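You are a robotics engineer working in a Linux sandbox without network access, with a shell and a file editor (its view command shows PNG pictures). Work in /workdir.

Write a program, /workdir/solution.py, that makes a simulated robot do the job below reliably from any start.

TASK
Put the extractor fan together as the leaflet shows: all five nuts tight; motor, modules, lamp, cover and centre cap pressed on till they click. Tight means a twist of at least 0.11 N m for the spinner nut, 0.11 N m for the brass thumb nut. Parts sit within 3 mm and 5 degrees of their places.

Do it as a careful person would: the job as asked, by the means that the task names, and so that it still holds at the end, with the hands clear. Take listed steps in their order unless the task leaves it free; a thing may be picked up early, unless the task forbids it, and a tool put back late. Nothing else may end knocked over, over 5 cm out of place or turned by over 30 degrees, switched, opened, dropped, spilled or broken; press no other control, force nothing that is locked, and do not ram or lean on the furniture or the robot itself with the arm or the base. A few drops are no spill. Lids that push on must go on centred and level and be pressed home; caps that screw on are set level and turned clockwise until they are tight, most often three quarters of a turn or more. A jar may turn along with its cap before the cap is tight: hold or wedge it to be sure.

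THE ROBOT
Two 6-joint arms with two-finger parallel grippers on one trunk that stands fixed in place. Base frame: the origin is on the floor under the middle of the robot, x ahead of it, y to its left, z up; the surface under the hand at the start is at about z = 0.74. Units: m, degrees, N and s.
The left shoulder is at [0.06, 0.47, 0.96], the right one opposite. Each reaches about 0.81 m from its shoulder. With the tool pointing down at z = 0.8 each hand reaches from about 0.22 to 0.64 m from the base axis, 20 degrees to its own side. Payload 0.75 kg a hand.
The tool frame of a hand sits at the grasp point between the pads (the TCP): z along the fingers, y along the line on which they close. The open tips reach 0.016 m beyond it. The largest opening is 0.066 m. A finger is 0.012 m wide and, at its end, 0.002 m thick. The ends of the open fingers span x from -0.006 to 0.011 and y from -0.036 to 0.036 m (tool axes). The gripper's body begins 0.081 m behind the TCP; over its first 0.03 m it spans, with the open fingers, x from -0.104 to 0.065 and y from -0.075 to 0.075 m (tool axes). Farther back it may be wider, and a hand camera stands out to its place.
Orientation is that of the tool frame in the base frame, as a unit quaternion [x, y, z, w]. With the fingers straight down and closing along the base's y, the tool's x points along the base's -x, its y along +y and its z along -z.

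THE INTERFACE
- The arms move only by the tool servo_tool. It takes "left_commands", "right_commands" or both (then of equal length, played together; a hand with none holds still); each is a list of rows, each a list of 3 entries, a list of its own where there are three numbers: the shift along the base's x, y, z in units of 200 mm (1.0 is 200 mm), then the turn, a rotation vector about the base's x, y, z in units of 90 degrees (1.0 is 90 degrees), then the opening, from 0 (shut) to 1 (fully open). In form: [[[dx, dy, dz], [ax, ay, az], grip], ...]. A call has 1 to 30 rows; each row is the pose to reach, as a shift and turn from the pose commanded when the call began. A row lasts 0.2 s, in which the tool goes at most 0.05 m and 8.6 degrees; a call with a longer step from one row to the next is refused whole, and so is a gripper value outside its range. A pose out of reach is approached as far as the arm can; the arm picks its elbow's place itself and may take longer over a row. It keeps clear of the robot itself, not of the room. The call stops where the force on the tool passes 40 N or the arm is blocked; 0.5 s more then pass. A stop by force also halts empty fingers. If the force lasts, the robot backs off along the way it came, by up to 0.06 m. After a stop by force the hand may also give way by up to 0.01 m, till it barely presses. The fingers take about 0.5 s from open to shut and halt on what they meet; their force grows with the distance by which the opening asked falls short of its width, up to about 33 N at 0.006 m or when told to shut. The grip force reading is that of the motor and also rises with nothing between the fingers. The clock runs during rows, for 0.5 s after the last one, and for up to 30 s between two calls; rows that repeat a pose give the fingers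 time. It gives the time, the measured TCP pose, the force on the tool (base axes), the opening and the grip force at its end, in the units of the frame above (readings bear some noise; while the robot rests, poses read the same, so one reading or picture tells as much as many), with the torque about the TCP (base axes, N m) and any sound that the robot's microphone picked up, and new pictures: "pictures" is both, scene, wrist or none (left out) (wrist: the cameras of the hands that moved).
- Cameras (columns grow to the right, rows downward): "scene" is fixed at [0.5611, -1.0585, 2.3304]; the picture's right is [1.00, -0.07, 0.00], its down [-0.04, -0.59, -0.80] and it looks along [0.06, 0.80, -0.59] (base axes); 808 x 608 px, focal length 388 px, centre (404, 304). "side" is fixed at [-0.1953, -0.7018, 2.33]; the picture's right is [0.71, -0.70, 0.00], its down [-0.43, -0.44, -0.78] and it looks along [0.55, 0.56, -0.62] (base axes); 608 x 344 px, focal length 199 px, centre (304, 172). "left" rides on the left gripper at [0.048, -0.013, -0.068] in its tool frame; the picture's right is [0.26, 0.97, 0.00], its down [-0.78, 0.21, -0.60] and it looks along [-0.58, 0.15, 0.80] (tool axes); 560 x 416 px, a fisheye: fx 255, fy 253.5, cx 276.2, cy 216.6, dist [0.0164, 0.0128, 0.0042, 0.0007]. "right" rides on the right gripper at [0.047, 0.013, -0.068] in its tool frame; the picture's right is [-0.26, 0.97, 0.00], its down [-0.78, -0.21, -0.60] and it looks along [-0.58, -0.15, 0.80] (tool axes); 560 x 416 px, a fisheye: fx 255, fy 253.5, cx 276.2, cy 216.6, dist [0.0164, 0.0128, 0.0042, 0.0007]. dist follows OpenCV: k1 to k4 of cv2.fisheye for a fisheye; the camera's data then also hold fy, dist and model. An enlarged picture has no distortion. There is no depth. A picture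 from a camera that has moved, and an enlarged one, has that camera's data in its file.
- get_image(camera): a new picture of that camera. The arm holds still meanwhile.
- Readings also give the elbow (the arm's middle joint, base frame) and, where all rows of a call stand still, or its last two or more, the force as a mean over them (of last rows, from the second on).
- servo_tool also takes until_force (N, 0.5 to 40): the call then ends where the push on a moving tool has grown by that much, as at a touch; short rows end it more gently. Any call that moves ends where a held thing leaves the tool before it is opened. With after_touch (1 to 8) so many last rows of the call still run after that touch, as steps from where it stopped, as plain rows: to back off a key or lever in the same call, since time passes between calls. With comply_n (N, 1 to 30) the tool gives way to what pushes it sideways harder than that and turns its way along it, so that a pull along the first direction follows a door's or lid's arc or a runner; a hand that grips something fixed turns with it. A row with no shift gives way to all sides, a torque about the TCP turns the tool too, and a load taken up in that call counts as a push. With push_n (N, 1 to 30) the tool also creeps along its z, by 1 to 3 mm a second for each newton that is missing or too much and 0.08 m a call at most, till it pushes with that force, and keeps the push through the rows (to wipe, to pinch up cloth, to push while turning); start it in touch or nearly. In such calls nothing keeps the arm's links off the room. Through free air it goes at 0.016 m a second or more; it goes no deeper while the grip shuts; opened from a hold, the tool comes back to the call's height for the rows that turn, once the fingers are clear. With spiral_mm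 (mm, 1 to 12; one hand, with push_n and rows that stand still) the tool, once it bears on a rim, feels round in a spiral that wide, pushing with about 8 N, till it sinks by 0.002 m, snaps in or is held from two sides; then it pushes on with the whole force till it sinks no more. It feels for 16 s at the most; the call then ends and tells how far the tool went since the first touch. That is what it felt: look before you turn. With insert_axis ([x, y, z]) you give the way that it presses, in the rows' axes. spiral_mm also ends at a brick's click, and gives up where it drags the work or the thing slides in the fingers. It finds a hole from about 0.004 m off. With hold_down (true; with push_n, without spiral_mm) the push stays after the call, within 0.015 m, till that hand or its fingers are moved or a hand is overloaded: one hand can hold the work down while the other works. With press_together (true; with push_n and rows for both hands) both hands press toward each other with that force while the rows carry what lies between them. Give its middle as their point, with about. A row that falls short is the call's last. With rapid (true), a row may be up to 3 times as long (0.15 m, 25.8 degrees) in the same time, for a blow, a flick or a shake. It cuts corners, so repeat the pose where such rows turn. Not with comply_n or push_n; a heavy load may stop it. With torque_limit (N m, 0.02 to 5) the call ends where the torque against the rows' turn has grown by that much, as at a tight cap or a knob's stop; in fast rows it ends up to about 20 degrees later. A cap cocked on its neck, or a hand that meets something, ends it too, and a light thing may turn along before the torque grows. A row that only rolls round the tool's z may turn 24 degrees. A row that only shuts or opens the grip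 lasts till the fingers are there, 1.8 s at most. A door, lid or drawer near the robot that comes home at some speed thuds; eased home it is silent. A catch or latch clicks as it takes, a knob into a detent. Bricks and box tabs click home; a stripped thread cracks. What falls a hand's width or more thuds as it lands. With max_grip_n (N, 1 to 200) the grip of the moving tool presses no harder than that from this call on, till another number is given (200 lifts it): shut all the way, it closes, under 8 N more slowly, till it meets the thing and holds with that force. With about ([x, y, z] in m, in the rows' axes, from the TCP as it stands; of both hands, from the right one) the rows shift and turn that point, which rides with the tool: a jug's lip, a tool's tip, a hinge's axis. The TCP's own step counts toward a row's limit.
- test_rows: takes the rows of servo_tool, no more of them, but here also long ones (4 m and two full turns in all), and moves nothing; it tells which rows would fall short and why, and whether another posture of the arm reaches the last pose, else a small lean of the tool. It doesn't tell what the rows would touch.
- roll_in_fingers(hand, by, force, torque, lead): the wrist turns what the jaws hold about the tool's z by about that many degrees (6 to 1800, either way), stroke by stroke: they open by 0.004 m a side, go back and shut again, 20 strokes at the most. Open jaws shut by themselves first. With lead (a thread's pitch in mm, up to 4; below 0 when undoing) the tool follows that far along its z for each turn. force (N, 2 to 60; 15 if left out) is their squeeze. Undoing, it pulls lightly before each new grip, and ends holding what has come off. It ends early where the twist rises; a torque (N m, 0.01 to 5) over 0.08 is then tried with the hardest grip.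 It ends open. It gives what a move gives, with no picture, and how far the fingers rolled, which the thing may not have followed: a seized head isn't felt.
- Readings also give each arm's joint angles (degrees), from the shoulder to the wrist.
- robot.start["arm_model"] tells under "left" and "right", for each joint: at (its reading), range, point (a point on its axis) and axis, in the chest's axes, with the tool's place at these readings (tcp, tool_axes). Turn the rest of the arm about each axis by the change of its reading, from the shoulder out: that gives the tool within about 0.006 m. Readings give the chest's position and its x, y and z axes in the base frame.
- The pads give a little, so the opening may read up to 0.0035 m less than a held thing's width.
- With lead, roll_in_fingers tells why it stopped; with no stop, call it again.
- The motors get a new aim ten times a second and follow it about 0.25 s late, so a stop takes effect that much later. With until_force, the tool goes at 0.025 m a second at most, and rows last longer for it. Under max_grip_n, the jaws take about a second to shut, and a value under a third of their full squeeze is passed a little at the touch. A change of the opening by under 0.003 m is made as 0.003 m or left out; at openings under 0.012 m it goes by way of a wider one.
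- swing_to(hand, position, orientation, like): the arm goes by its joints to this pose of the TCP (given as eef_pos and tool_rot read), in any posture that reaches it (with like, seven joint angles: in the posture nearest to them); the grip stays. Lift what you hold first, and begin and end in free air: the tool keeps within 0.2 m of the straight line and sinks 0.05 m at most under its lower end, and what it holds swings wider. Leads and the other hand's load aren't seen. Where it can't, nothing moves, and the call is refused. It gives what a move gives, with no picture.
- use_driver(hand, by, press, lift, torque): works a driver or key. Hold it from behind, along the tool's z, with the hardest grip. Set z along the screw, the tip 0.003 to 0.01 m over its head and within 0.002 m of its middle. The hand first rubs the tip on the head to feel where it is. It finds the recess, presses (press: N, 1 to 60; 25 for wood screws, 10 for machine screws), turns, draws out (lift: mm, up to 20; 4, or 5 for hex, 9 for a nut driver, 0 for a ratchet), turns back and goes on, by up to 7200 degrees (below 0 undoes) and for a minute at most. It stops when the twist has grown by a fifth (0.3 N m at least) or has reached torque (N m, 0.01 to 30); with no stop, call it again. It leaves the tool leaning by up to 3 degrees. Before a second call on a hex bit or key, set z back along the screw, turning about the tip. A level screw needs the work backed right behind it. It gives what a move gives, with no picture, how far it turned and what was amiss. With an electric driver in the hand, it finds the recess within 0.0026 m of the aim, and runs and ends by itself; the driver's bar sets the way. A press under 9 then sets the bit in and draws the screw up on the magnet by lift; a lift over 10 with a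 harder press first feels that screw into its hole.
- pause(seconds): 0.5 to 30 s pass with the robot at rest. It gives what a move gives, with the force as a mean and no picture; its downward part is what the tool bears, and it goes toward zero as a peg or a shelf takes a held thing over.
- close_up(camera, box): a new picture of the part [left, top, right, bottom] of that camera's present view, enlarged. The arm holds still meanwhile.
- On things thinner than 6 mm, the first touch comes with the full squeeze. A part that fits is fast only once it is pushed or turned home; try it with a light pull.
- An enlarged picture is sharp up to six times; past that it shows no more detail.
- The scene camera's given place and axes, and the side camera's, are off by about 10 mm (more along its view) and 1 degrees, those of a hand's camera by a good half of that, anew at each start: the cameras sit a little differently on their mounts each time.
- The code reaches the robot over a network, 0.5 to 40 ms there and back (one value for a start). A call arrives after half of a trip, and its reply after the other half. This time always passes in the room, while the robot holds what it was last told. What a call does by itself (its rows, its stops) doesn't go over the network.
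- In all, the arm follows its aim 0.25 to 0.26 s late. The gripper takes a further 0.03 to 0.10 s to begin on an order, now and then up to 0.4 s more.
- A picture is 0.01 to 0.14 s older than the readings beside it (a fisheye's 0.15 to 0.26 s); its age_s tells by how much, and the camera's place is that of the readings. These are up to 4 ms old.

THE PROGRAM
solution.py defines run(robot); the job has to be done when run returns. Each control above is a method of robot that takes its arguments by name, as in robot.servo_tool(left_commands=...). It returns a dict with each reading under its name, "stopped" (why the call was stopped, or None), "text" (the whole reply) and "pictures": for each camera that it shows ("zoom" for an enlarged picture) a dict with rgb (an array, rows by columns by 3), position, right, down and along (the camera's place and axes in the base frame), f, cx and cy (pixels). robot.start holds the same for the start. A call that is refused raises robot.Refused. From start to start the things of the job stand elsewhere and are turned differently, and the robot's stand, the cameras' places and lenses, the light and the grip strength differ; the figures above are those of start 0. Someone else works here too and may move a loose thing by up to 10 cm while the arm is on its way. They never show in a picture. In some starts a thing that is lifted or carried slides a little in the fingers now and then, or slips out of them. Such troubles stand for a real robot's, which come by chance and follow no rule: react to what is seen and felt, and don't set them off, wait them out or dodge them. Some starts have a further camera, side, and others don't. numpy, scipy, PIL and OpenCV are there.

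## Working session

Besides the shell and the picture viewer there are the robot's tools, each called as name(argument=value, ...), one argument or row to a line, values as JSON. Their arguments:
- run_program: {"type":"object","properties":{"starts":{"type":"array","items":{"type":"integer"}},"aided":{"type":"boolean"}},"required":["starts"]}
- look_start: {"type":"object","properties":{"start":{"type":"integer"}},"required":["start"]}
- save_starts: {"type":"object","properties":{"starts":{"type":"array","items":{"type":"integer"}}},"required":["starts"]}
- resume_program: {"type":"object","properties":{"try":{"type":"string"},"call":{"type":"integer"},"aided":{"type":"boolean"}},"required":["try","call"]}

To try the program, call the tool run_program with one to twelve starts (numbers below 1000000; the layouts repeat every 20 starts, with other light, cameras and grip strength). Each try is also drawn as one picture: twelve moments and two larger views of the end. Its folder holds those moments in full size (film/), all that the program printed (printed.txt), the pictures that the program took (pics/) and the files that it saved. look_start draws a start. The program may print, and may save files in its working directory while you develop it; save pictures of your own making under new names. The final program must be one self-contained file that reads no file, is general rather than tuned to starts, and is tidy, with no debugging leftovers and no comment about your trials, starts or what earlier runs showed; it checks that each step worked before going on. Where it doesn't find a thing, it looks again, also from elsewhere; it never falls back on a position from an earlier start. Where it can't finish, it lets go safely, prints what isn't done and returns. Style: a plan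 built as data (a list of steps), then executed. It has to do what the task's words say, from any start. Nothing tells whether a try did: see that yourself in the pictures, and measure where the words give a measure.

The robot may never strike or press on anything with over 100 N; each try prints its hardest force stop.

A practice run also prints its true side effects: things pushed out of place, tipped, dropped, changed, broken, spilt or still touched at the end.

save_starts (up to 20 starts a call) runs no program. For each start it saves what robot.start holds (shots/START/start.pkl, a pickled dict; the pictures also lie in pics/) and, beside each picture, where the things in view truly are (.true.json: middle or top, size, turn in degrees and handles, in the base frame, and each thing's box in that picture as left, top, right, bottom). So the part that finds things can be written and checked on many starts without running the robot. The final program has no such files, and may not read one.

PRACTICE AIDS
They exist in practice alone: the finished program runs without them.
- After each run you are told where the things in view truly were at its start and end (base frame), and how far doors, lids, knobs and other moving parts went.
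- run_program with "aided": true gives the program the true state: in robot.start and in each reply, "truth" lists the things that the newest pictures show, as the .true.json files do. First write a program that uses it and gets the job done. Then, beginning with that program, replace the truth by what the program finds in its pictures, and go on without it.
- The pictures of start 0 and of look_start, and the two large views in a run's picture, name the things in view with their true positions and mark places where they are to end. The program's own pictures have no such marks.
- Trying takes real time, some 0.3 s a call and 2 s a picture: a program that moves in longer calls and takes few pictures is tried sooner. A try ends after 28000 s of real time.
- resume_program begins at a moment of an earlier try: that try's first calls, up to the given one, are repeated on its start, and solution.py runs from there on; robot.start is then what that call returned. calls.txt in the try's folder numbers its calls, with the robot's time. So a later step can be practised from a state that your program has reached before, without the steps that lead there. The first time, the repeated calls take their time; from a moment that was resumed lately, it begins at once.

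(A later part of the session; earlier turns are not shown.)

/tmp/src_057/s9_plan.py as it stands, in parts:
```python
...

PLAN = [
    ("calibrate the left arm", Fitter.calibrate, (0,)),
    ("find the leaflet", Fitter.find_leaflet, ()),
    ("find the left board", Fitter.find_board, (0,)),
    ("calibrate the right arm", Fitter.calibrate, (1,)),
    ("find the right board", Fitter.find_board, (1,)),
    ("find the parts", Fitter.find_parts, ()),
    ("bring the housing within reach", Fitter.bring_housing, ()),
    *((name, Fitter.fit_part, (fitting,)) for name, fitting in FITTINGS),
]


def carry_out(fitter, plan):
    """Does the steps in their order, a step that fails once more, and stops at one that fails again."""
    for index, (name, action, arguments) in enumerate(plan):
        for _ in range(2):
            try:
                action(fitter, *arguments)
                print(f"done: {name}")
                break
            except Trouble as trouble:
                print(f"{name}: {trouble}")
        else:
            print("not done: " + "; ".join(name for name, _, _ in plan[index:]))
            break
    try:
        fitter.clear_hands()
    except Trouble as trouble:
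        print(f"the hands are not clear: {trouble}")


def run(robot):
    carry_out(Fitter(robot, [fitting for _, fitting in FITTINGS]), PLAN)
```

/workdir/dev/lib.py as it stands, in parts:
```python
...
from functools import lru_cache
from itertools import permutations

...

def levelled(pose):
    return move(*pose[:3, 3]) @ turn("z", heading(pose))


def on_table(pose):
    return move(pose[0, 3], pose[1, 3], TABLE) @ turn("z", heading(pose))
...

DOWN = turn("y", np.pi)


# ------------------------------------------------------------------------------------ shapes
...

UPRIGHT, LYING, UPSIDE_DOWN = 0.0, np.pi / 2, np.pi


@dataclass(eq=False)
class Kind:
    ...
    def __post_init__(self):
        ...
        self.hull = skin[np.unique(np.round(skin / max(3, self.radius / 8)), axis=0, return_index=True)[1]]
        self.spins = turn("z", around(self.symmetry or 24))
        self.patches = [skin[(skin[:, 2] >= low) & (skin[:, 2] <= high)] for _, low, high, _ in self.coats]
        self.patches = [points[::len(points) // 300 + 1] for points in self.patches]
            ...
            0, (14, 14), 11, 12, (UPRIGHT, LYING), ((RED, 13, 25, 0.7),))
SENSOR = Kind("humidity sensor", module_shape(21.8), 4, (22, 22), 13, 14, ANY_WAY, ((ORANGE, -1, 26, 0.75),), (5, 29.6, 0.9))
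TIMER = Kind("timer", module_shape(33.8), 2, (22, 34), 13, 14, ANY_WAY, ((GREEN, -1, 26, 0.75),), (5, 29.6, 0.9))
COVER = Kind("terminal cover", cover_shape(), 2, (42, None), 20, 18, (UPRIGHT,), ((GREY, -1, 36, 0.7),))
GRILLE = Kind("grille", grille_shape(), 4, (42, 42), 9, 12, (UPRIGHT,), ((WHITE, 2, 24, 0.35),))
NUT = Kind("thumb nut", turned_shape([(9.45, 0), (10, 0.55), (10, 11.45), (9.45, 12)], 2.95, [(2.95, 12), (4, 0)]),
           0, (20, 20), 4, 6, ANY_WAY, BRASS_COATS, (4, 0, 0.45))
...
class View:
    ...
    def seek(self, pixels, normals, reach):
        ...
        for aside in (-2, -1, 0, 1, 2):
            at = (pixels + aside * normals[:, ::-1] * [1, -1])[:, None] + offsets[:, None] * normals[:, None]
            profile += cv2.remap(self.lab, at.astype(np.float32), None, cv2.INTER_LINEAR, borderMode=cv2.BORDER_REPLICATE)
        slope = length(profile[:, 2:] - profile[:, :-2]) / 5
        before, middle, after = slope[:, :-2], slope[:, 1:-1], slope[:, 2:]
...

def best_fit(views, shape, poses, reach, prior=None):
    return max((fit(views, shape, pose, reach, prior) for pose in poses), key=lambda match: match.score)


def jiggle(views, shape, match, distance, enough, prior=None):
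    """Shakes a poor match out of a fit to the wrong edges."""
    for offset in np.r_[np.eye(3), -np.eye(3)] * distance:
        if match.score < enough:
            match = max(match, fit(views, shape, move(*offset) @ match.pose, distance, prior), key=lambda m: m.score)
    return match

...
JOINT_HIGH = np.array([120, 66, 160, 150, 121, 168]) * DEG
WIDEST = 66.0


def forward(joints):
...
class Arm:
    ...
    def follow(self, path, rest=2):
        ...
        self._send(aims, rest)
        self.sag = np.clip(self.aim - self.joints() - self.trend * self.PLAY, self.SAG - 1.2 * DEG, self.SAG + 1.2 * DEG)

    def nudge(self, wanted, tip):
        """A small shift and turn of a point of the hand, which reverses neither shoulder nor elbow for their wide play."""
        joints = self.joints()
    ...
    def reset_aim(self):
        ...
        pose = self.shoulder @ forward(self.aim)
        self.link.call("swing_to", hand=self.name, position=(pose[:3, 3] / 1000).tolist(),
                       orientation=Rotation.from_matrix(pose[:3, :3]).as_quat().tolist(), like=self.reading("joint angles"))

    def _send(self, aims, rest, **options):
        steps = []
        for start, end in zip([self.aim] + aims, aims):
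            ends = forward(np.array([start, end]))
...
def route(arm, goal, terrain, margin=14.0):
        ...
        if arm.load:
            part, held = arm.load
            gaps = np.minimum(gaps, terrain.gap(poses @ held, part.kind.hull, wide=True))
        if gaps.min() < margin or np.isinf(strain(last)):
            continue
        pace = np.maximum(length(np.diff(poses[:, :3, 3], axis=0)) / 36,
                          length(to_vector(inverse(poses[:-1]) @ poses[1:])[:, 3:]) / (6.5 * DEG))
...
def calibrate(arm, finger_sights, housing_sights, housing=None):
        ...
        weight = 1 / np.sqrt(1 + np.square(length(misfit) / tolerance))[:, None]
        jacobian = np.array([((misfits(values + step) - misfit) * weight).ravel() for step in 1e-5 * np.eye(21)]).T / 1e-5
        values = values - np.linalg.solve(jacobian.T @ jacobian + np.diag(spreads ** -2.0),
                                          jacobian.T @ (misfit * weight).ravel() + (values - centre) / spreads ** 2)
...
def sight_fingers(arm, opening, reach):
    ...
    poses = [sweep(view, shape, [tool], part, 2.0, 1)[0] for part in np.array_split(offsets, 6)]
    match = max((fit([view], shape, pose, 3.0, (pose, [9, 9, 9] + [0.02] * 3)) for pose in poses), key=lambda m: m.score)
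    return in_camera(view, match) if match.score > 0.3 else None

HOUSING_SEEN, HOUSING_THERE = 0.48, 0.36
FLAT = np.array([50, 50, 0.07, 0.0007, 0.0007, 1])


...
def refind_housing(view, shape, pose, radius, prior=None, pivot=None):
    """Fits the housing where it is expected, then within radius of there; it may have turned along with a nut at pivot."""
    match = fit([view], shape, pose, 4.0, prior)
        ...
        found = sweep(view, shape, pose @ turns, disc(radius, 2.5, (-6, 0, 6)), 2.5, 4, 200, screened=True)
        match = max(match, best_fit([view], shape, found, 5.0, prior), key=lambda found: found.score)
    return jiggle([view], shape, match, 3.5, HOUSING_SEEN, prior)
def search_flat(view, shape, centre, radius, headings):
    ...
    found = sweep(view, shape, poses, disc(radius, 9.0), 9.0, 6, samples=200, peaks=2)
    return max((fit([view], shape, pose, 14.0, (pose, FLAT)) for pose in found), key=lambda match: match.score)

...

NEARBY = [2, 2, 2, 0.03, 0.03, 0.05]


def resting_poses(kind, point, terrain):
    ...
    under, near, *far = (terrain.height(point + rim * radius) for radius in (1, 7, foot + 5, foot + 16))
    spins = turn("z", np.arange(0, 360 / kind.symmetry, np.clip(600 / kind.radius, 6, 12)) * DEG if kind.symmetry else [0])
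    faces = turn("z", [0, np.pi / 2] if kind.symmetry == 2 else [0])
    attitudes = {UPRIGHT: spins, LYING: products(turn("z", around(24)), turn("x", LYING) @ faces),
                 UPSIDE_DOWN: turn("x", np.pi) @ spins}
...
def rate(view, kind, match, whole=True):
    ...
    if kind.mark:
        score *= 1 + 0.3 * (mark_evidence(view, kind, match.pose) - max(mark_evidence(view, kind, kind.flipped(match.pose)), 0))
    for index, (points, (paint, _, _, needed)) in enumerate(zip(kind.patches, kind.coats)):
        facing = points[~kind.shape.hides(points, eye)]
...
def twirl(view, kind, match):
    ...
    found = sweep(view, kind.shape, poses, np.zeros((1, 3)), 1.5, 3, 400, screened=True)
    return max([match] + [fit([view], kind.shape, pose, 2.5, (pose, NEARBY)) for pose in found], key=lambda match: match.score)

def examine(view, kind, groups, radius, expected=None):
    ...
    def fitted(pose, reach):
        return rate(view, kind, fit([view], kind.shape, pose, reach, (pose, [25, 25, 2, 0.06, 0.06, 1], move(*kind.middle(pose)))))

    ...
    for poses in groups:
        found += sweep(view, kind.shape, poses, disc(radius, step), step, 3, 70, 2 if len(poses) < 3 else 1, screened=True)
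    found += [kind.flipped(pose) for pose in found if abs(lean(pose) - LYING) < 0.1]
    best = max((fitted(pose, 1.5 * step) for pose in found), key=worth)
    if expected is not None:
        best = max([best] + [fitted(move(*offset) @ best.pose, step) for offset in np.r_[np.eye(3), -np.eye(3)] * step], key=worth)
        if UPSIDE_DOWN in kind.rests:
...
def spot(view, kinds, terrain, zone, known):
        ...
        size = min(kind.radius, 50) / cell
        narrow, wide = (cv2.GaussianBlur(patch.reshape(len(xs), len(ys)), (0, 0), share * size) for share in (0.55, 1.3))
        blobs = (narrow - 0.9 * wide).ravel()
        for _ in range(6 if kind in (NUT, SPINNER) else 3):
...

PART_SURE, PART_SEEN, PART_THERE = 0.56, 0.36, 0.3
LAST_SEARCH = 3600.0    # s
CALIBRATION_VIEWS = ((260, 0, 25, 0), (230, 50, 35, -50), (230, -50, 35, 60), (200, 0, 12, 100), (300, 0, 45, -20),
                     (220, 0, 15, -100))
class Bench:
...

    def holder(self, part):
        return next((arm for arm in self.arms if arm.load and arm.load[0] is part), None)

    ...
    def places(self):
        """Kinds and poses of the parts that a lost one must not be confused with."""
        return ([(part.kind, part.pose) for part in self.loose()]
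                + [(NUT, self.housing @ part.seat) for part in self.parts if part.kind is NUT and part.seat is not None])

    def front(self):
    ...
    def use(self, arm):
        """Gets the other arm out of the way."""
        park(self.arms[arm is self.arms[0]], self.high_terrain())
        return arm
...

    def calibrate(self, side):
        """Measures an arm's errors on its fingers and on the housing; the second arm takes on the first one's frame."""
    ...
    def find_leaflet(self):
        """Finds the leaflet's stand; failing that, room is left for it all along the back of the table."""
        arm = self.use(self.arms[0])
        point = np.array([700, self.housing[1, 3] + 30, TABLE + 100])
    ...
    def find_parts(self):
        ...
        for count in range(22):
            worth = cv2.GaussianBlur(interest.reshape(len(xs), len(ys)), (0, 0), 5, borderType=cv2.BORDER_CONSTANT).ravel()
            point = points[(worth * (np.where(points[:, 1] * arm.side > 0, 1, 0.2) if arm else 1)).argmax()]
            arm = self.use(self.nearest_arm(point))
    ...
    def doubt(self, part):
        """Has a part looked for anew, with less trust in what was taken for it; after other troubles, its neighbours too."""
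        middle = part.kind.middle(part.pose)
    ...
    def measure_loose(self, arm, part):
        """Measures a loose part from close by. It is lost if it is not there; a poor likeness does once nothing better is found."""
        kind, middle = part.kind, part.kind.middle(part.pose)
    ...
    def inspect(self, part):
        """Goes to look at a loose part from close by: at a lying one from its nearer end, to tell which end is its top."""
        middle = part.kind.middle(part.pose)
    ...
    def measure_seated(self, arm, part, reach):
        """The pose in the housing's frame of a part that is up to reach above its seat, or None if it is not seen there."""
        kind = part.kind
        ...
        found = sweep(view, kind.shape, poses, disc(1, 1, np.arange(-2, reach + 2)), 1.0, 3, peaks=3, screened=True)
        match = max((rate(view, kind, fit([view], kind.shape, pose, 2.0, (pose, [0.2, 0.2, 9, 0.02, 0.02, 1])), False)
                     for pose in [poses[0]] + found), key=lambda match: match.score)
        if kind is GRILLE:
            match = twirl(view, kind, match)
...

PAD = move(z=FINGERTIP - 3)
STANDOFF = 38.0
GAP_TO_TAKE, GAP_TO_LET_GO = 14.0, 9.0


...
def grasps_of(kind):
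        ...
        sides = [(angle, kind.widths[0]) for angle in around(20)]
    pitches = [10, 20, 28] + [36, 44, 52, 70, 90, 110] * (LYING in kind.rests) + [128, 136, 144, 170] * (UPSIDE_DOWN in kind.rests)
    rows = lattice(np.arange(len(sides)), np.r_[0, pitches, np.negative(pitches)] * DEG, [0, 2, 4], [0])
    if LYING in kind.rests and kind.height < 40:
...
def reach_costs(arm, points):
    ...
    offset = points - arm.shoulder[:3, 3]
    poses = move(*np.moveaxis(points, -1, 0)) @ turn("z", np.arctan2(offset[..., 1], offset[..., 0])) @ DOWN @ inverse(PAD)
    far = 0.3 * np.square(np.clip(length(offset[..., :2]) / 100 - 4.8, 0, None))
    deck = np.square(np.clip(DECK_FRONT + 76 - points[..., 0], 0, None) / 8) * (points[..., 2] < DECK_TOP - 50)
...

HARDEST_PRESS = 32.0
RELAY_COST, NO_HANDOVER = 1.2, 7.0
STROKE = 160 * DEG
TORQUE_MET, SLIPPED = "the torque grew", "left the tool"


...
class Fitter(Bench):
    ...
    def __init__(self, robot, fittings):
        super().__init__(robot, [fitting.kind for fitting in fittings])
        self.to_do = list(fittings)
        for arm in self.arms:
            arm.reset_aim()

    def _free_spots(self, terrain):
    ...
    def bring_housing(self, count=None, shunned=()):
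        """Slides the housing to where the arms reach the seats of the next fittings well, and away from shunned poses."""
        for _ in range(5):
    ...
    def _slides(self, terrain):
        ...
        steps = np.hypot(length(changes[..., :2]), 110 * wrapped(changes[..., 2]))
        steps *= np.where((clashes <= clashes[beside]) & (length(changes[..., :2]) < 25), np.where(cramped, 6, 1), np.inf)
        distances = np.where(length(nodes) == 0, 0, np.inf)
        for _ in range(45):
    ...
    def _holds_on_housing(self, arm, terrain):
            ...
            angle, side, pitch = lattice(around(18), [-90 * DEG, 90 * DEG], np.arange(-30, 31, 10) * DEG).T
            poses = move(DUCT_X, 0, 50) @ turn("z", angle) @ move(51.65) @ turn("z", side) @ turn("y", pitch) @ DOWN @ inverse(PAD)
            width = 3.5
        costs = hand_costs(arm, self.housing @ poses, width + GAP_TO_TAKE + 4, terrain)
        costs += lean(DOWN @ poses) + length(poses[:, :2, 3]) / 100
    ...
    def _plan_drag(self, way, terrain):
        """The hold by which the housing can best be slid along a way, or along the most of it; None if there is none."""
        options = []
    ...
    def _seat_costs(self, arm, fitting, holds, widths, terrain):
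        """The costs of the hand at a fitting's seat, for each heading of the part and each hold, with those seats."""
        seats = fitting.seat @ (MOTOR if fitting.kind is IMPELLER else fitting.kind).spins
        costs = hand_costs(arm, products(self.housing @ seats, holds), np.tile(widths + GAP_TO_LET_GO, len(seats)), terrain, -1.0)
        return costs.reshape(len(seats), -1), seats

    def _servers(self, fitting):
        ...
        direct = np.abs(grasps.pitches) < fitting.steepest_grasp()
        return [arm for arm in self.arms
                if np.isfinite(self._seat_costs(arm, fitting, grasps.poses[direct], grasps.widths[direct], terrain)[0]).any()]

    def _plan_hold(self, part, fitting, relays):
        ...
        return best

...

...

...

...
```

```bash
cd /workdir; cat dev/ed.py; cat > /tmp/e.py <<'E'
from ed import *
sub('s1_','''def levelled(pose):
    return move(*pose[:3, 3]) @ turn("z", heading(pose))


''','')
sub('s1_','''DOWN = turn("y", np.pi)
''','''DOWN = turn("y", np.pi)
SIX_WAYS = np.r_[np.eye(3), -np.eye(3)]
''')
sub('s2_parts','''SENSOR = Kind("humidity sensor", module_shape(21.8), 4, (22, 22), 13, 14, ANY_WAY, ((ORANGE, -1, 26, 0.75),), (5, 29.6, 0.9))
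TIMER = Kind("timer", module_shape(33.8), 2, (22, 34), 13, 14, ANY_WAY, ((GREEN, -1, 26, 0.75),), (5, 29.6, 0.9))
''','''SENSOR = Kind("humidity sensor", module_shape(21.8),
              4, (22, 22), 13, 14, ANY_WAY, ((ORANGE, -1, 26, 0.75),), (5, 29.6, 0.9))
TIMER = Kind("timer", module_shape(33.8),
             2, (22, 34), 13, 14, ANY_WAY, ((GREEN, -1, 26, 0.75),), (5, 29.6, 0.9))
''')
# vision
sub('s3_','''            at = (pixels + aside * normals[:, ::-1] * [1, -1])[:, None] + offsets[:, None] * normals[:, None]
            profile += cv2.remap(self.lab, at.astype(np.float32), None, cv2.INTER_LINEAR, borderMode=cv2.BORDER_REPLICATE)
''','''            at = (pixels + aside * normals[:, ::-1] * [1, -1])[:, None] + offsets[:, None] * normals[:, None]
            profile += cv2.remap(self.lab, np.float32(at), None, cv2.INTER_LINEAR, borderMode=cv2.BORDER_REPLICATE)
''')
sub('s3_','''def best_fit(views, shape, poses, reach, prior=None):
    return max((fit(views, shape, pose, reach, prior) for pose in poses), key=lambda match: match.score)
''','''def best_of(matches):
    return max(matches, key=lambda match: match.score)


def best_fit(views, shape, poses, reach, prior=None):
    return best_of(fit(views, shape, pose, reach, prior) for pose in poses)
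''')
sub('s3_','''    for offset in np.r_[np.eye(3), -np.eye(3)] * distance:
        if match.score < enough:
            match = max(match, fit(views, shape, move(*offset) @ match.pose, distance, prior), key=lambda m: m.score)
''','''    for offset in SIX_WAYS * distance:
        if match.score < enough:
            match = best_of([match, fit(views, shape, move(*offset) @ match.pose, distance, prior)])
''')
# arm
sub('s4_','''        self.sag = np.clip(self.aim - self.joints() - self.trend * self.PLAY, self.SAG - 1.2 * DEG, self.SAG + 1.2 * DEG)
''','''        sag = self.aim - self.joints() - self.trend * self.PLAY
        self.sag = np.clip(sag, self.SAG - 1.2 * DEG, self.SAG + 1.2 * DEG)
''')
sub('s4_','"""A small shift and turn of a point of the hand, which reverses neither shoulder nor elbow for their wide play."""',
 '"""A small shift and turn of a point of the hand; shoulder and elbow have too much play to be reversed."""')
sub('s4_','''        self.link.call("swing_to", hand=self.name, position=(pose[:3, 3] / 1000).tolist(),
                       orientation=Rotation.from_matrix(pose[:3, :3]).as_quat().tolist(), like=self.reading("joint angles"))
''','''        self.link.call("swing_to", hand=self.name, position=(pose[:3, 3] / 1000).tolist(),
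                       orientation=Rotation.from_matrix(pose[:3, :3]).as_quat().tolist(),
                       like=self.reading("joint angles"))
''')
sub('s4_','''    def _send(self, aims, rest, **options):
''','''    def _send(self, aims, rest, **options):
        """Turns commanded joint angles into rows of the allowed length, with rest still rows at the end."""
''')
# motion
sub('s5_motion','''        jacobian = np.array([((misfits(values + step) - misfit) * weight).ravel() for step in 1e-5 * np.eye(21)]).T / 1e-5
''','''        changes = [(misfits(values + step) - misfit) * weight for step in 1e-5 * np.eye(21)]
        jacobian = np.reshape(changes, (21, -1)).T / 1e-5
''')
sub('s5_motion','''max((fit([view], shape, pose, 3.0, (pose, [9, 9, 9] + [0.02] * 3)) for pose in poses), key=lambda m: m.score)''',
 '''best_of(fit([view], shape, pose, 3.0, (pose, [9, 9, 9] + [0.02] * 3)) for pose in poses)''')
sub('s5_motion','"""Fits the housing where it is expected, then within radius of there; it may have turned along with a nut at pivot."""',
 '"""Fits the housing where it is expected, then within radius of there; a nut at pivot may have turned it."""')
sub('s5_motion','''max(match, best_fit([view], shape, found, 5.0, prior), key=lambda found: found.score)''','''best_of([match, best_fit([view], shape, found, 5.0, prior)])''')
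sub('s5_motion','''max((fit([view], shape, pose, 14.0, (pose, FLAT)) for pose in found), key=lambda match: match.score)''','''best_of(fit([view], shape, pose, 14.0, (pose, FLAT)) for pose in found)''')
sub('s5_motion','''HOUSING_SEEN, HOUSING_THERE = 0.48, 0.36
FLAT = np.array([50, 50, 0.07, 0.0007, 0.0007, 1])
''','''HOUSING_SEEN, HOUSING_THERE = 0.48, 0.36            # scores of a match: when searched for, and where expected
FLAT = np.array([50, 50, 0.07, 0.0007, 0.0007, 1])  # spreads of a pose that stands on the table
''')
# find
sub('s5b','''NEARBY = [2, 2, 2, 0.03, 0.03, 0.05]
''','''NEARBY = [2, 2, 2, 0.03, 0.03, 0.05]        # spreads of a pose that is roughly known
RESTING = [25, 25, 2, 0.06, 0.06, 1]        # ... of a part that rests on the table
SEATED = [0.2, 0.2, 9, 0.02, 0.02, 1]       # ... of a part on its way into its seat
''')
sub('s5b','''    spins = turn("z", np.arange(0, 360 / kind.symmetry, np.clip(600 / kind.radius, 6, 12)) * DEG if kind.symmetry else [0])
''','''    headings = np.arange(0, 360 / kind.symmetry, np.clip(600 / kind.radius, 6, 12)) * DEG if kind.symmetry else [0]
    spins = turn("z", headings)
''')
sub('s5b','''        score *= 1 + 0.3 * (mark_evidence(view, kind, match.pose) - max(mark_evidence(view, kind, kind.flipped(match.pose)), 0))
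''','''        this_end, other_end = (mark_evidence(view, kind, pose) for pose in (match.pose, kind.flipped(match.pose)))
        score *= 1 + 0.3 * (this_end - max(other_end, 0))
''')
sub('s5b','''max([match] + [fit([view], kind.shape, pose, 2.5, (pose, NEARBY)) for pose in found], key=lambda match: match.score)''',
 '''best_of([match] + [fit([view], kind.shape, pose, 2.5, (pose, NEARBY)) for pose in found])''')
sub('s5b','(pose, [25, 25, 2, 0.06, 0.06, 1], move(*kind.middle(pose)))','(pose, RESTING, move(*kind.middle(pose)))')
sub('s5b','''        found += sweep(view, kind.shape, poses, disc(radius, step), step, 3, 70, 2 if len(poses) < 3 else 1, screened=True)
''','''        peaks = 2 if len(poses) < 3 else 1
        found += sweep(view, kind.shape, poses, disc(radius, step), step, 3, 70, peaks, screened=True)
''')
sub('s5b','for offset in np.r_[np.eye(3), -np.eye(3)] * step]','for offset in SIX_WAYS * step]')
sub('s5b','''        narrow, wide = (cv2.GaussianBlur(patch.reshape(len(xs), len(ys)), (0, 0), share * size) for share in (0.55, 1.3))
''','''        patch = patch.reshape(len(xs), len(ys))
        narrow, wide = (cv2.GaussianBlur(patch, (0, 0), share * size) for share in (0.55, 1.3))
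''')
# bench
sub('s6_','''        return ([(part.kind, part.pose) for part in self.loose()]
                + [(NUT, self.housing @ part.seat) for part in self.parts if part.kind is NUT and part.seat is not None])
''','''        nuts = [part for part in self.parts if part.kind is NUT and part.seat is not None]
        return [(part.kind, part.pose) for part in self.loose()] + [(NUT, self.housing @ nut.seat) for nut in nuts]
''')
sub('s6_','''            worth = cv2.GaussianBlur(interest.reshape(len(xs), len(ys)), (0, 0), 5, borderType=cv2.BORDER_CONSTANT).ravel()
            point = points[(worth * (np.where''','''            worth = cv2.GaussianBlur(interest.reshape(len(xs), len(ys)), (0, 0), 5, borderType=cv2.BORDER_CONSTANT)
            point = points[(worth.ravel() * (np.where''')
sub('s6_','"""Has a part looked for anew, with less trust in what was taken for it; after other troubles, its neighbours too."""',
 '"""Has a part looked for anew, trusting less what was taken for it; after a mishap, its neighbours too."""')
sub('s6_','''"""Measures a loose part from close by. It is lost if it is not there; a poor likeness does once nothing better is found."""''',
 '''"""Measures a loose part from close by; it is lost if it is not there.

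        A poor likeness will do once a search has found nothing better.
        """''')
sub('s6_','"""Goes to look at a loose part from close by: at a lying one from its nearer end, to tell which end is its top."""',
 '"""Goes to look at a loose part from close by; at a lying one from its nearer end, to tell top from bottom."""')
sub('s6_','''"""The pose in the housing's frame of a part that is up to reach above its seat, or None if it is not seen there."""''',
 '''"""The pose in the housing's frame of a part up to reach above its seat; None if it is not seen there."""''')
sub('s6_','''        match = max((rate(view, kind, fit([view], kind.shape, pose, 2.0, (pose, [0.2, 0.2, 9, 0.02, 0.02, 1])), False)
                     for pose in [poses[0]] + found), key=lambda match: match.score)
''','''        match = best_of(rate(view, kind, fit([view], kind.shape, pose, 2.0, (pose, SEATED)), whole=False)
                        for pose in [poses[0]] + found)
''')
sub('s6_','''PART_SURE, PART_SEEN, PART_THERE = 0.56, 0.36, 0.3
LAST_SEARCH = 3600.0    # s
CALIBRATION_VIEWS''','''PART_SURE, PART_SEEN, PART_THERE = 0.56, 0.36, 0.3      # scores of a match
LAST_SEARCH = 3600.0                                    # s on the clock, after which no search is begun

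# Distance, bearing, slant and roll of the views of the housing that an arm is calibrated on.
CALIBRATION_VIEWS''')
sub('s6_','''    def holder(self, part):
''','''    def take_over_arms(self):
        for arm in self.arms:
            arm.reset_aim()

    def holder(self, part):
''')
sub('s6_','''    def calibrate(self, side):''','''    def calibrate(self, side):''')
# hands
sub('s7_','''PAD = move(z=FINGERTIP - 3)
STANDOFF = 38.0
GAP_TO_TAKE, GAP_TO_LET_GO = 14.0, 9.0
''','''PAD = move(z=FINGERTIP - 3)             # where the fingers hold a part, in the tool frame
FROM_ABOVE = DOWN @ inverse(PAD)        # the tool's pose when it holds a point with the fingers straight down
STANDOFF = 38.0                         # how far off a hold the hand stops to look
GAP_TO_TAKE, GAP_TO_LET_GO = 14.0, 9.0  # how much wider than a part the fingers open
''')
sub('s7_','''    pitches = [10, 20, 28] + [36, 44, 52, 70, 90, 110] * (LYING in kind.rests) + [128, 136, 144, 170] * (UPSIDE_DOWN in kind.rests)
''','''    pitches_for = {UPRIGHT: [10, 20, 28], LYING: [36, 44, 52, 70, 90, 110], UPSIDE_DOWN: [128, 136, 144, 170]}
    pitches = [pitch for rest in kind.rests for pitch in pitches_for[rest]]
''')
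sub('s7_','@ DOWN @ inverse(PAD)\n    far','@ FROM_ABOVE\n    far')
# fitter
sub('s8_','''        self.to_do = list(fittings)
        for arm in self.arms:
            arm.reset_aim()
''','''        self.to_do = list(fittings)
''')
sub('s8_','''HARDEST_PRESS = 32.0
RELAY_COST, NO_HANDOVER = 1.2, 7.0
STROKE = 160 * DEG
TORQUE_MET, SLIPPED = "the torque grew", "left the tool"
''','''HARDEST_PRESS = 32.0                    # N
RELAY_COST, NO_HANDOVER = 1.2, 7.0      # costs of putting a part down on its way, and of there being no spot for it
STROKE = 160 * DEG                      # a stroke on a nut turns the wrist from -STROKE to STROKE
TORQUE_MET, SLIPPED = "the torque grew", "left the tool"    # the robot's words for these stops
''')
sub('s8_','"""Slides the housing to where the arms reach the seats of the next fittings well, and away from shunned poses."""',
 '"""Slides the housing to where the arms reach the next fittings\' seats well, and away from shunned poses."""')
sub('s8_','''        steps *= np.where((clashes <= clashes[beside]) & (length(changes[..., :2]) < 25), np.where(cramped, 6, 1), np.inf)
''','''        allowed = (clashes <= clashes[beside]) & (length(changes[..., :2]) < 25)
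        steps *= np.where(allowed, np.where(cramped, 6, 1), np.inf)
''')
sub('s8_','''            poses = move(DUCT_X, 0, 50) @ turn("z", angle) @ move(51.65) @ turn("z", side) @ turn("y", pitch) @ DOWN @ inverse(PAD)
            width = 3.5
''','''            wall = move(DUCT_X, 0, 50) @ turn("z", angle) @ move(51.65)
            poses, width = wall @ turn("z", side) @ turn("y", pitch) @ FROM_ABOVE, 3.5
''')
sub('s8_','"""The hold by which the housing can best be slid along a way, or along the most of it; None if there is none."""',
 '"""The best hold for sliding the housing along a way, or along the most of it; None if there is none."""')
sub('s8_','''        costs = hand_costs(arm, products(self.housing @ seats, holds), np.tile(widths + GAP_TO_LET_GO, len(seats)), terrain, -1.0)
''','''        openings = np.tile(widths + GAP_TO_LET_GO, len(seats))
        costs = hand_costs(arm, products(self.housing @ seats, holds), openings, terrain, -1.0)
''')
sub('s8_','''        return [arm for arm in self.arms
                if np.isfinite(self._seat_costs(arm, fitting, grasps.poses[direct], grasps.widths[direct], terrain)[0]).any()]
''','''        holds, widths = grasps.poses[direct], grasps.widths[direct]
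        return [arm for arm in self.arms if np.isfinite(self._seat_costs(arm, fitting, holds, widths, terrain)[0]).any()]
'''.replace('''        return [arm for arm in self.arms if np''','''        return [arm for arm in self.arms
                if np'''))
sub('s8_','"""The best grasp with which a part can go on, else one with which it can be put down in a better way, else None."""',
 '"""The best grasp with which a part can go on, else one to put it down in a better way, else None."""')
sub('s8_','''                costs = costs[direct] + self._seat_costs(arm, fitting, grasps.poses[direct], grasps.widths[direct], terrain)[0].min(0)
                if costs.min() < least:
                    least, best = costs.min(), Hold(arm, tools[direct[costs.argmin()]], grasps.widths[direct[costs.argmin()]])
''','''                at_seat, _ = self._seat_costs(arm, fitting, grasps.poses[direct], grasps.widths[direct], terrain)
                costs = costs[direct] + at_seat.min(0)
                if costs.min() < least:
                    index = direct[costs.argmin()]
                    least, best = costs.min(), Hold(arm, tools[index], grasps.widths[index])
''')
sub('s8_','''                    cost, relay = self._plan_relay(arm, servers, fitting, grasps.poses[index], grasps.widths[index], rest, terrain)
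                    if cost + pick + detour < least:
                        least, best = cost + pick + detour, Hold(arm, tools[index], grasps.widths[index], relay)
''','''                    hold, width = grasps.poses[index], grasps.widths[index]
                    cost, relay = self._plan_relay(arm, servers, fitting, hold, width, rest, terrain)
                    if cost + pick + detour < least:
                        least, best = cost + pick + detour, Hold(arm, tools[index], width, relay)
''')
sub('s8_','''        """The cost and pose of the best way to put a held part down at a lean, so that it can be taken better from there.

        An upright part is to be taken from above by one of the takers, any other by the same hand at a slant that turns it.
''','''        """The cost and pose of the best way to put a held part down at a lean, to take it better from there.

        An upright part is to be taken from above by one of the takers, any other by the same hand at a slant that
        turns it.
''')
sub('s8_','''        onward = frames @ move(z=middle[2] + 2) @ turn("y", 45 * DEG if rest else 0) @ turn("z", [[0], [np.pi]]) @ DOWN @ inverse(PAD)
''','''        slant = turn("y", 45 * DEG if rest else 0)
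        onward = frames @ move(z=middle[2] + 2) @ slant @ turn("z", [[0], [np.pi]]) @ FROM_ABOVE
''')
sub('s8_','''            costs = strain(taker.solve(onward)).min(0) + 0.3 * effort(arm, poses @ hold) + np.square(lean(DOWN @ attitude @ hold))
''','''            costs = strain(taker.solve(onward)).min(0) + 0.3 * effort(arm, poses @ hold) + tilt ** 2
''')
sub('s8_','''        if lean(DOWN @ attitude @ hold) > 55 * DEG:
''','''        tilt = lean(DOWN @ attitude @ hold)
        if tilt > 55 * DEG:
''')
sub('s8_','''            costs += np.min([hand_costs(taker, tools[order], kind.widths[0] + GAP_TO_TAKE, terrain) for tools in onward], axis=0)
''','''            costs += np.min([hand_costs(taker, tools[order], kind.widths[0] + GAP_TO_TAKE, terrain)
                             for tools in onward], axis=0)
''')
sub('s8_','''            try:
                if not looks or length(away[:3, 3]) > 14 or length(to_vector(away)[3:]) > (12 if looks < 3 else 25) * DEG:
''','''            in_front = length(away[:3, 3]) <= 14 and length(to_vector(away)[3:]) <= (12 if looks < 3 else 25) * DEG
            try:
                if not (looks and in_front):
''')
sub('s8_','''        part, held = arm.load
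        for rest in part.kind.rests:
            _, pose = self._plan_relay(arm, self.arms, self._fitting_of(part), inverse(held), arm.width(), rest, self.terrain())
''','''        part, held = arm.load
        fitting, terrain = self._fitting_of(part), self.terrain()
        for rest in part.kind.rests:
            _, pose = self._plan_relay(arm, self.arms, fitting, inverse(held), arm.width(), rest, terrain)
''')
sub('s8_','"""Brings the held part over its seat and measures both there. Returns the seat, turned as the part will go in."""',
 '"""Brings the held part over its seat and measures both; gives the seat, turned as the part will go in."""')
sub('s8_','''        poses = self.housing @ part.seat @ move(z=top) @ turn("z", around(4 if kind.symmetry else 12)) @ DOWN @ inverse(tip)
''','''        spins = turn("z", around(4 if kind.symmetry else 12))
        poses = self.housing @ part.seat @ move(z=top) @ spins @ DOWN @ inverse(tip)
''')
sub('s8_','"""Turns the hand to an angle while it bears down, which keeps the housing from turning along; gives the stop."""',
 '"""Turns the hand to an angle, bearing down so that the housing does not turn along; gives the stop, if any."""')
sub('s8_','@ MOTOR.spins @ DOWN @ inverse(PAD)','@ ALL_ROUND @ FROM_ABOVE')
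sub('s8_','''        seats = fitting.seat @ (MOTOR if fitting.kind is IMPELLER else fitting.kind).spins
''','''        seats = fitting.seat @ (ALL_ROUND if fitting.kind is IMPELLER else fitting.kind.spins)
''')
sub('s2_parts','''        self.spins = turn("z", around(self.symmetry or 24))
''','''        self.spins = turn("z", around(self.symmetry)) if self.symmetry else ALL_ROUND
''')
sub('s2_parts','''UPRIGHT, LYING, UPSIDE_DOWN = 0.0, np.pi / 2, np.pi
''','''UPRIGHT, LYING, UPSIDE_DOWN = 0.0, np.pi / 2, np.pi
ALL_ROUND = turn("z", around(24))
''')
sub('s5b','products(turn("z", around(24)), turn("x", LYING) @ faces)','products(ALL_ROUND, turn("x", LYING) @ faces)')
sub('s8_','''"""Makes sure that a part which was let go on the housing is in its place; gives the arm that looked and its pose there."""''',
 '''"""Makes sure that a part on the housing is in its place; gives the arm that looked and the pose that it saw."""''')
sub('s8_','''                arm = self.use(min(self.arms, key=lambda arm: min(reach_costs(arm, (self.housing @ part.seat)[:3, 3]), 99)))
''','''                place = (self.housing @ part.seat)[:3, 3]
                arm = self.use(min(self.arms, key=lambda arm: min(reach_costs(arm, place), 99)))
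''')
sub('s8_','''                go_to_view(arm, self.terrain(), part.kind.middle(self.housing @ part.seat), 140 + part.kind.radius, bearing, 22)
''','''                middle = part.kind.middle(self.housing @ part.seat)
                go_to_view(arm, self.terrain(), middle, 140 + part.kind.radius, bearing, 22)
''')
sub('s8_','"""Gets a part into a hand, having moved the housing if that helps; shunned are its poses at which that failed."""',
 '"""Gets a part into a hand, first moving the housing if that helps or if it stands at a shunned pose."""')
sub('s8_','''    def clear_hands(self):
        """Puts down what is still held and takes both hands away."""
        for arm in self.arms:
            if arm.load:
                self._put_aside(arm)
        for arm in self.arms:
            park(arm, self.high_terrain())
''','''    def clear_hand(self, side):
        """Puts down what a hand still holds and takes the hand away."""
        arm = self.arms[side]
        if arm.load:
            self._put_aside(arm)
        park(arm, self.high_terrain())
''')
cut('s9_','PLAN = [','def run(robot)','''PLAN = [
    ("take over the arms", Fitter.take_over_arms, ()),
    ("calibrate the left arm", Fitter.calibrate, (LEFT,)),
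    ("find the leaflet", Fitter.find_leaflet, ()),
    ("find the left board", Fitter.find_board, (LEFT,)),
    ("calibrate the right arm", Fitter.calibrate, (RIGHT,)),
    ("find the right board", Fitter.find_board, (RIGHT,)),
    ("find the parts", Fitter.find_parts, ()),
    ("bring the housing within reach", Fitter.bring_housing, ()),
    *((name, Fitter.fit_part, (fitting,)) for name, fitting in FITTINGS),
]

LAST_STEPS = [
    ("clear the left hand", Fitter.clear_hand, (LEFT,)),
    ("clear the right hand", Fitter.clear_hand, (RIGHT,)),
]


def attempt(fitter, step):
    """Does a step, once more if it fails, and tells whether it is done. A computation that fails counts as a trouble."""
    name, action, arguments = step
    for _ in range(2):
        try:
            action(fitter, *arguments)
            print(f"done: {name}")
            return True
        except (Trouble, ValueError) as trouble:
            print(f"{name}: {trouble}")
    return False


def carry_out(fitter, plan):
    """Does the steps in their order up to one that fails, clears the hands in any case, and says what is left."""
    left_over = list(dropwhile(lambda step: attempt(fitter, step), plan))
    left_over += [step for step in LAST_STEPS if not attempt(fitter, step)]
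    if left_over:
        print("not done: " + "; ".join(name for name, _, _ in left_over))


''')
sub('s1_','from itertools import permutations','from itertools import dropwhile, permutations')
sub('s4_','WIDEST = 66.0\n','WIDEST = 66.0\nLEFT, RIGHT = 0, 1\n')
sub('s6_','self.use(self.arms[0])','self.use(self.arms[LEFT])')
sub('s6_','park(self.arms[arm is self.arms[0]], self.high_terrain())','park(self.arms[RIGHT if arm is self.arms[LEFT] else LEFT], self.high_terrain())')
E
cd dev; PYTHONPATH=. python3 /tmp/e.py; cd ..; cat src/s9_plan.py; awk 'length>120{print FILENAME":"FNR": "$0}' src/s*.py
```

```text
import glob
def path(p): return '/workdir/'+p if '/' in p else glob.glob('/workdir/src/'+p+'*')[0]
def sub(p,a,b,n=1):
    p=path(p); s=open(p).read()
    assert s.count(a)>=1,('missing',p,a[:60])
    assert n==0 or s.count(a)==n,('count',s.count(a),p,a[:60])
    open(p,'w').write(s.replace(a,b))
def cut(p,a,b,new):
    p=path(p); s=open(p).read(); i=s.index(a); j=s.index(b,i+1) if b else len(s)
    open(p,'w').write(s[:i]+new+s[j:])
# --------------------------------------------------------------------------------------- plan

FITTINGS = [
    ("press the motor in", Fitting(MOTOR, move(DUCT_X, 0, 6), 13.7, 5.0, clicks=True)),
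    ("put the impeller on", Fitting(IMPELLER, move(DUCT_X, 0, 37), 32, 2.2)),
    ("tighten the spinner nut", Fitting(SPINNER, move(DUCT_X, 0, 61), 8, 7.0, thread=Thread(1.0, 5.4, 0.18))),
    ("press the lamp in", Fitting(LAMP, move(SOCKET_X, -58, PLATE_TOP), 7.3, 4.5, clicks=True)),
    ("press the humidity sensor in", Fitting(SENSOR, move(SOCKET_X, -8, PLATE_TOP), 7.7, 4.9, clicks=True)),
    ("press the timer in", Fitting(TIMER, move(SOCKET_X, 42, PLATE_TOP), 7.7, 5.4, clicks=True)),
    ("press the cover on", Fitting(COVER, move(SOCKET_X, 20, PLATE_TOP), 7.7, 2.7, clicks=True, hover=38)),
    ("put the grille on", Fitting(GRILLE, move(DUCT_X, 0, 64.5), 13, 2.2)),
    *((f"tighten thumb nut {number}", Fitting(NUT, move(x, y, 69), 10, 6.0, thread=Thread(0.8, 4.4, 0.2)))
      for number, (x, y) in enumerate(STUDS, 1)),
    ("press the centre cap on", Fitting(CAP, move(DUCT_X, 0, 82.6), 5.4, 2.8, clicks=True)),
]

PLAN = [
    ("take over the arms", Fitter.take_over_arms, ()),
    ("calibrate the left arm", Fitter.calibrate, (LEFT,)),
    ("find the leaflet", Fitter.find_leaflet, ()),
    ("find the left board", Fitter.find_board, (LEFT,)),
    ("calibrate the right arm", Fitter.calibrate, (RIGHT,)),
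    ("find the right board", Fitter.find_board, (RIGHT,)),
    ("find the parts", Fitter.find_parts, ()),
    ("bring the housing within reach", Fitter.bring_housing, ()),
    *((name, Fitter.fit_part, (fitting,)) for name, fitting in FITTINGS),
]

LAST_STEPS = [
    ("clear the left hand", Fitter.clear_hand, (LEFT,)),
    ("clear the right hand", Fitter.clear_hand, (RIGHT,)),
]


def attempt(fitter, step):
    """Does a step, once more if it fails, and tells whether it is done. A computation that fails counts as a trouble."""
    name, action, arguments = step
    for _ in range(2):
        try:
            action(fitter, *arguments)
            print(f"done: {name}")
            return True
        except (Trouble, ValueError) as trouble:
            print(f"{name}: {trouble}")
    return False


def carry_out(fitter, plan):
    """Does the steps in their order up to one that fails, clears the hands in any case, and says what is left."""
    left_over = list(dropwhile(lambda step: attempt(fitter, step), plan))
    left_over += [step for step in LAST_STEPS if not attempt(fitter, step)]
    if left_over:
        print("not done: " + "; ".join(name for name, _, _ in left_over))


def run(robot):
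    carry_out(Fitter(robot, [fitting for _, fitting in FITTINGS]), PLAN)
src/s9_plan.py:36:     """Does a step, once more if it fails, and tells whether it is done. A computation that fails counts as a trouble."""
```

```bash
cd /workdir; cat dev/mock.py | cut -c1-260; grep -n "state%d\|st(" dev/*.py | cut -c1-140 | head
```

```text
"""Kinematic mock: checks the planning only."""
import lib,json,glob,sys,time,pickle,traceback
from lib import *
np.set_printoptions(precision=0,suppress=True,linewidth=200)
NAMES={'fan motor':MOTOR,'impeller':IMPELLER,'spinner nut':SPINNER,'pilot lamp':LAMP,'humidity sensor':SENSOR,'timer module':TIMER,'terminal cover':COVER,'fan grille':GRILLE,'brass thumb nut':NUT,'brass centre cap':CAP}
START=pickle.load(open('/workdir/shots/0/start.pkl','rb'))
LEAF={0:(722,44,-6),1:(755,-22,-14),2:(696,172,-1),3:(731,-91,1),4:(733,172,16),5:(707,-51,-2),6:(738,-7,6),7:(756,-1,-9),8:(732,162,-1),9:(789,-65,-1),10:(743,-97,-3),11:(741,-26,-3),12:(756,-38,-7),13:(719,-51,-1),14:(730,-68,2),15:(739,-68,-5),16:(684,89,-2
class Robot:
    start=START
    class Refused(Exception): pass
OUT=[]; ROWS=[0]
def _send(s,aims,rest,**k):
    q=np.array(aims)-Arm.SAG
    if (np.minimum(q-JOINT_LOW,JOINT_HIGH-q)<-3*DEG).any(): OUT.append('LIMIT%s'%(q[np.minimum(q-JOINT_LOW,JOINT_HIGH-q).min(1).argmin()]/DEG))
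    if len(q)>1 and np.abs(np.diff(q,axis=0)).max()>40*DEG: OUT.append('JUMP')
    s.aim=aims[-1]; s.q=s.aim-s.sag-s.trend*s.PLAY; ROWS[0]+=len(aims)+rest+2.5
Arm._send=_send; _j=Arm.joints; Arm.joints=lambda s:s.q if hasattr(s,'q') else _j(s); Arm.reset_aim=lambda s:None
Arm.width=lambda s:max(s.grip,getattr(s,'w',0)); Arm.push=lambda s:0
def grab(arm,goal,width): glide(arm,goal); arm.grip=0; arm.w=width-1.5
_lg=lib.let_go
def let_go(arm,w): _lg(arm,w); arm.w=0
lib.grab=grab; lib.let_go=let_go; lib.descend=lambda arm,goal,*a:glide(arm,goal)
class M(Fitter):
    def look(s,*a,**k): return None
    def measure_housing(s,*a,**k): return True
    def find_housing(s,arm): go_to_view(s.use(arm),s.high_terrain(),s.housing[:3,3]+[0,0,30],240,0,25)
    def measure_loose(s,arm,p): p.pose=tidied(p.kind,p.pose)
    def find_parts(s):
        for p in s.parts: p.lost=False
    def measure_held(s,arm): return True
    def _insert(s,arm,f,seat): glide(arm,move(z=4*bool(f.thread))@s.housing@seat@inverse(arm.load[1])); OUT.append('%s:%s%s r%.0f'%(f.kind.name[:5],arm.name[0],'' if lean(DOWN@arm.tool())<.05 else '/%.0f'%(lean(DOWN@arm.tool())/DEG),length((arm.tool()-arm.shou
    def _press(s,arm): s.link.clicked=True
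    def _screw(s,arm,f,p,h): p.seat=f.seat; lib.let_go(arm,20)
    def _see_seated(s,f,p,arm): return arm,p.seat
    def _put_down(s,arm,pose): len(OUT)<40 or {}[0]; OUT.append('[relay %s %s L%.0f>%.0f %s]'%(arm.load[0].kind.name[:5],arm.name[0],lean(arm.load[0].pose)/DEG,lean(pose)/DEG,pose[:2,3])); Fitter._put_down(s,arm,pose)
    def _drag(s,arm,hold,w,way): OUT.append('[drag %s %s %.0f>%.0f]'%(arm.name[0],(way[-1]@move(DUCT_X))[:2,3],heading(way[0])/DEG,heading(way[-1])/DEG)); Fitter._drag(s,arm,hold,w,way)
def layout(n,rng):
    T={}
    for f in glob.glob('/workdir/shots/%d/pics/*.true.json'%(n%20)):
        d=json.load(open(f))
        for t in d if isinstance(d,list) else d['things']: T[(t['name'],tuple(t['centre']))]=t
    f=M(Robot(),[x for _,x in FITTINGS]); P=lambda t:move(t['centre'][0]*1000,t['centre'][1]*1000,TABLE)@turn('z',t['yaw']*DEG)
    for t in T.values():
        if 'housing' in t['name']: f.housing=P(t)@turn('z',rng.uniform(0,7)*(n>=20))
        if 'board' in t['name']: f.boards[int(t['centre'][1]<0)]=P(t)
    if 0 not in f.boards: f.boards[0]=move(430,f.housing[1,3]+340,TABLE)
    x,y,h=LEAF.get(n%20,(735,f.housing[1,3],0)); f.leaflet=(LEAFLET,move(x,y,TABLE)@turn('z',h*DEG)); G=f.terrain()
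    L=[t for t in T.values() if t['name'] in NAMES]
    if len(L)<13: L.append(dict(name='brass thumb nut',centre=[.3,-.2,.755],yaw=0))
    for t in L:
        k=NAMES[t['name']]; p=next(p for p in f.parts if p.kind is k and p.lost); c=np.array(t['centre'])*1000; tilt=t.get('tilt',0)*DEG
        if n>=20 and not tilt and rng.random()<.15 and G.level_spots(c[None],k.radius+3)[0]: tilt=rng.choice(k.rests)
        A=np.concatenate(resting_poses(k,c,G)); e=np.abs(lean(A)-tilt)+rng.random(len(A))*.01+(np.abs(k.middle(A)[:,2]-c[2])*.003)
        if tilt<1 and k.symmetry: e+=.05*np.abs(wrapped(heading(A)-t['yaw']*DEG,2*np.pi/k.symmetry))
        p.pose=A[e.argmin()]; p.lost=False
    return f
def scatter(f,rng):
    dy=rng.uniform(-150,150)-(f.boards[0][1,3]+f.boards[1][1,3])/2; dx=rng.uniform(375,450)-(f.boards[0][0,3]+f.boards[1][0,3])/2
    for i in (0,1): f.boards[i]=move(dx,dy)@f.boards[i]
    f.housing=move(dx,dy)@f.housing; f.leaflet=(LEAFLET,move(dx,dy)@f.leaflet[1])
    for p in f.parts: p.lost=True
    G=Terrain([(BOARD,on_table(b)) for b in f.boards.values()]); T=f.terrain(); nuts=0; placed=[]
    for p in sorted(f.parts,key=lambda p:-p.kind.radius):
        k=p.kind; side=0 if k in (MOTOR,IMPELLER,GRILLE,SPINNER) else 1
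        if k is NUT: side=nuts%2; nuts+=1
        while True:
            c=np.r_[f.boards[side][:2,3]+rng.uniform(-1,1,2)*[160,145]+[10,0],0]
            if c[0]-k.radius<f.boards[side][0,3]-175 or any(length((c-q)[:2])<k.radius+r+18 for q,r in placed): continue
            if T.height(c+compass(24)*(k.radius+15)).max()>TABLE+9.5 or not any(np.isfinite(reach_costs(a,c+[0,0,765])) for a in f.arms): continue
            break
        placed.append((c,k.radius)); groups=resting_poses(k,c,G); under=G.height(c+compass(24)*min(k.radius,6))
        if np.ptp(under)>5 and len(groups[-1])<200 and lean(groups[-1][0])>.02: A=groups[-1]
        else:
            rest=rng.choice(k.rests) if rng.random()<.15 and G.level_spots(c[None],k.radius+3)[0] else 0
            A=np.concatenate([g for g in groups if abs(lean(g[0])-rest)<.01]); A=A[G.gap(A,k.hull)>-.5] if (G.gap(A,k.hull)>-.5).any() else groups[-1]; A=A[k.middle(A)[:,2]<k.middle(A)[:,2].min()+1]
        p.pose=A[rng.integers(len(A))]; p.lost=False
    return f
def say(t):
    if not t.startswith('done'): OUT.append('!!'+t)
    if sum(o.startswith('!!') for o in OUT)>3: raise KeyError
def crowd(f,rng):
    small=[p for p in f.parts if p.kind in (LAMP,NUT,SPINNER,SENSOR,TIMER,CAP)]; G=Terrain([(BOARD,on_table(b)) for b in f.boards.values()])
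    for _ in range(200):
        a,b=rng.choice(small,2,replace=False)
        if a.kind not in (LAMP,SPINNER) or b.kind not in (SENSOR,TIMER) or lean(b.pose)>.01: continue
        c=a.kind.middle(a.pose)+compass(24)[rng.integers(24)]*(a.kind.core+b.kind.core+5)
        if not G.level_spots(c[None],20)[0]: continue
        if LYING in a.kind.rests and G.level_spots(a.pose[None,:3,3],15)[0]:
            A=np.concatenate([g for g in resting_poses(a.kind,a.kind.middle(a.pose),G) if abs(lean(g[0])-LYING)<.01][:1]); a.pose=A[rng.integers(len(A))]
        b.pose=move(c[0],c[1],G.height(c))@turn('z',rng.uniform(0,7)); OUT.append('crowd %s %s'%(a.kind.name,b.kind.name)); break
    return f
if __name__=='__main__':
  for n in map(int,sys.argv[1:]):
    OUT.clear(); ROWS[0]=0; t0=time.time(); f=layout(n,np.random.default_rng(n)); f=scatter(f,np.random.default_rng(n)) if n>=200 else f; f=crowd(f,np.random.default_rng(n)) if n>=400 else f; lib.print=say
    try: carry_out(f,PLAN[6:])
    except KeyError: OUT.append('FAILED')
    except Exception: OUT.append(traceback.format_exc())
    print(n,'%.0fs sim %.0f'%(time.time()-t0,ROWS[0]*.2),' '.join(OUT),flush=True)
dev/a8.py:24:    m=np.zeros(36);m[:12]=1;m[list(on)]=1
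dev/a8.py:28:            e=inv(H)@model(x[3+(d[0]=='right')*36:][:36]*m,d)@d[3];r+=list(e[:3,3]*1000)+list(np.degrees(rv(e[:3,:3]))*3)
dev/a8.py:32:    for k in(0,36): y=s.x[3+k:];print('  ',np.degrees(y[:6]).round(2),(y[6:9]*1000).round(1),np.degrees(y[9:12]).round(2),y[lis
dev/d1.py:5:h=f._plan_hold(part,fit_); part.pose=tidied(NUT,h.relay); print(part.pose.round(2).tolist())
dev/d10.py:6:f=st(RUN,5); ground=f.terrain(LEAFLET); cands=[]
dev/d10.py:10:    cands+=[(n,k.name,m.score,m.pose) for k,m in spot(v,list({p.kind for p in f.parts}),ground,zone,[])]
dev/d4.py:13:    print(name,np.array(sorted(best)[:3]).tolist())
dev/d5.py:17:        P=np.c_[r*np.cos(around(40)),r*np.sin(around(40)),np.full(40,z)]; P=P[~MOTOR.shape.hides(P,(inverse(m.pose)@v.pose)[:3,
dev/d7.py:12:        L,h=int(m[5])*DEG,int(m[6])*DEG; c=np.array(list(map(float,m[4].split())))
dev/d9.py:3:  f=st(RUN,13); fit_=FITTINGS[6][1]; g=grasps_of(COVER); T=f.terrain(); print(pv(f.housing))
```

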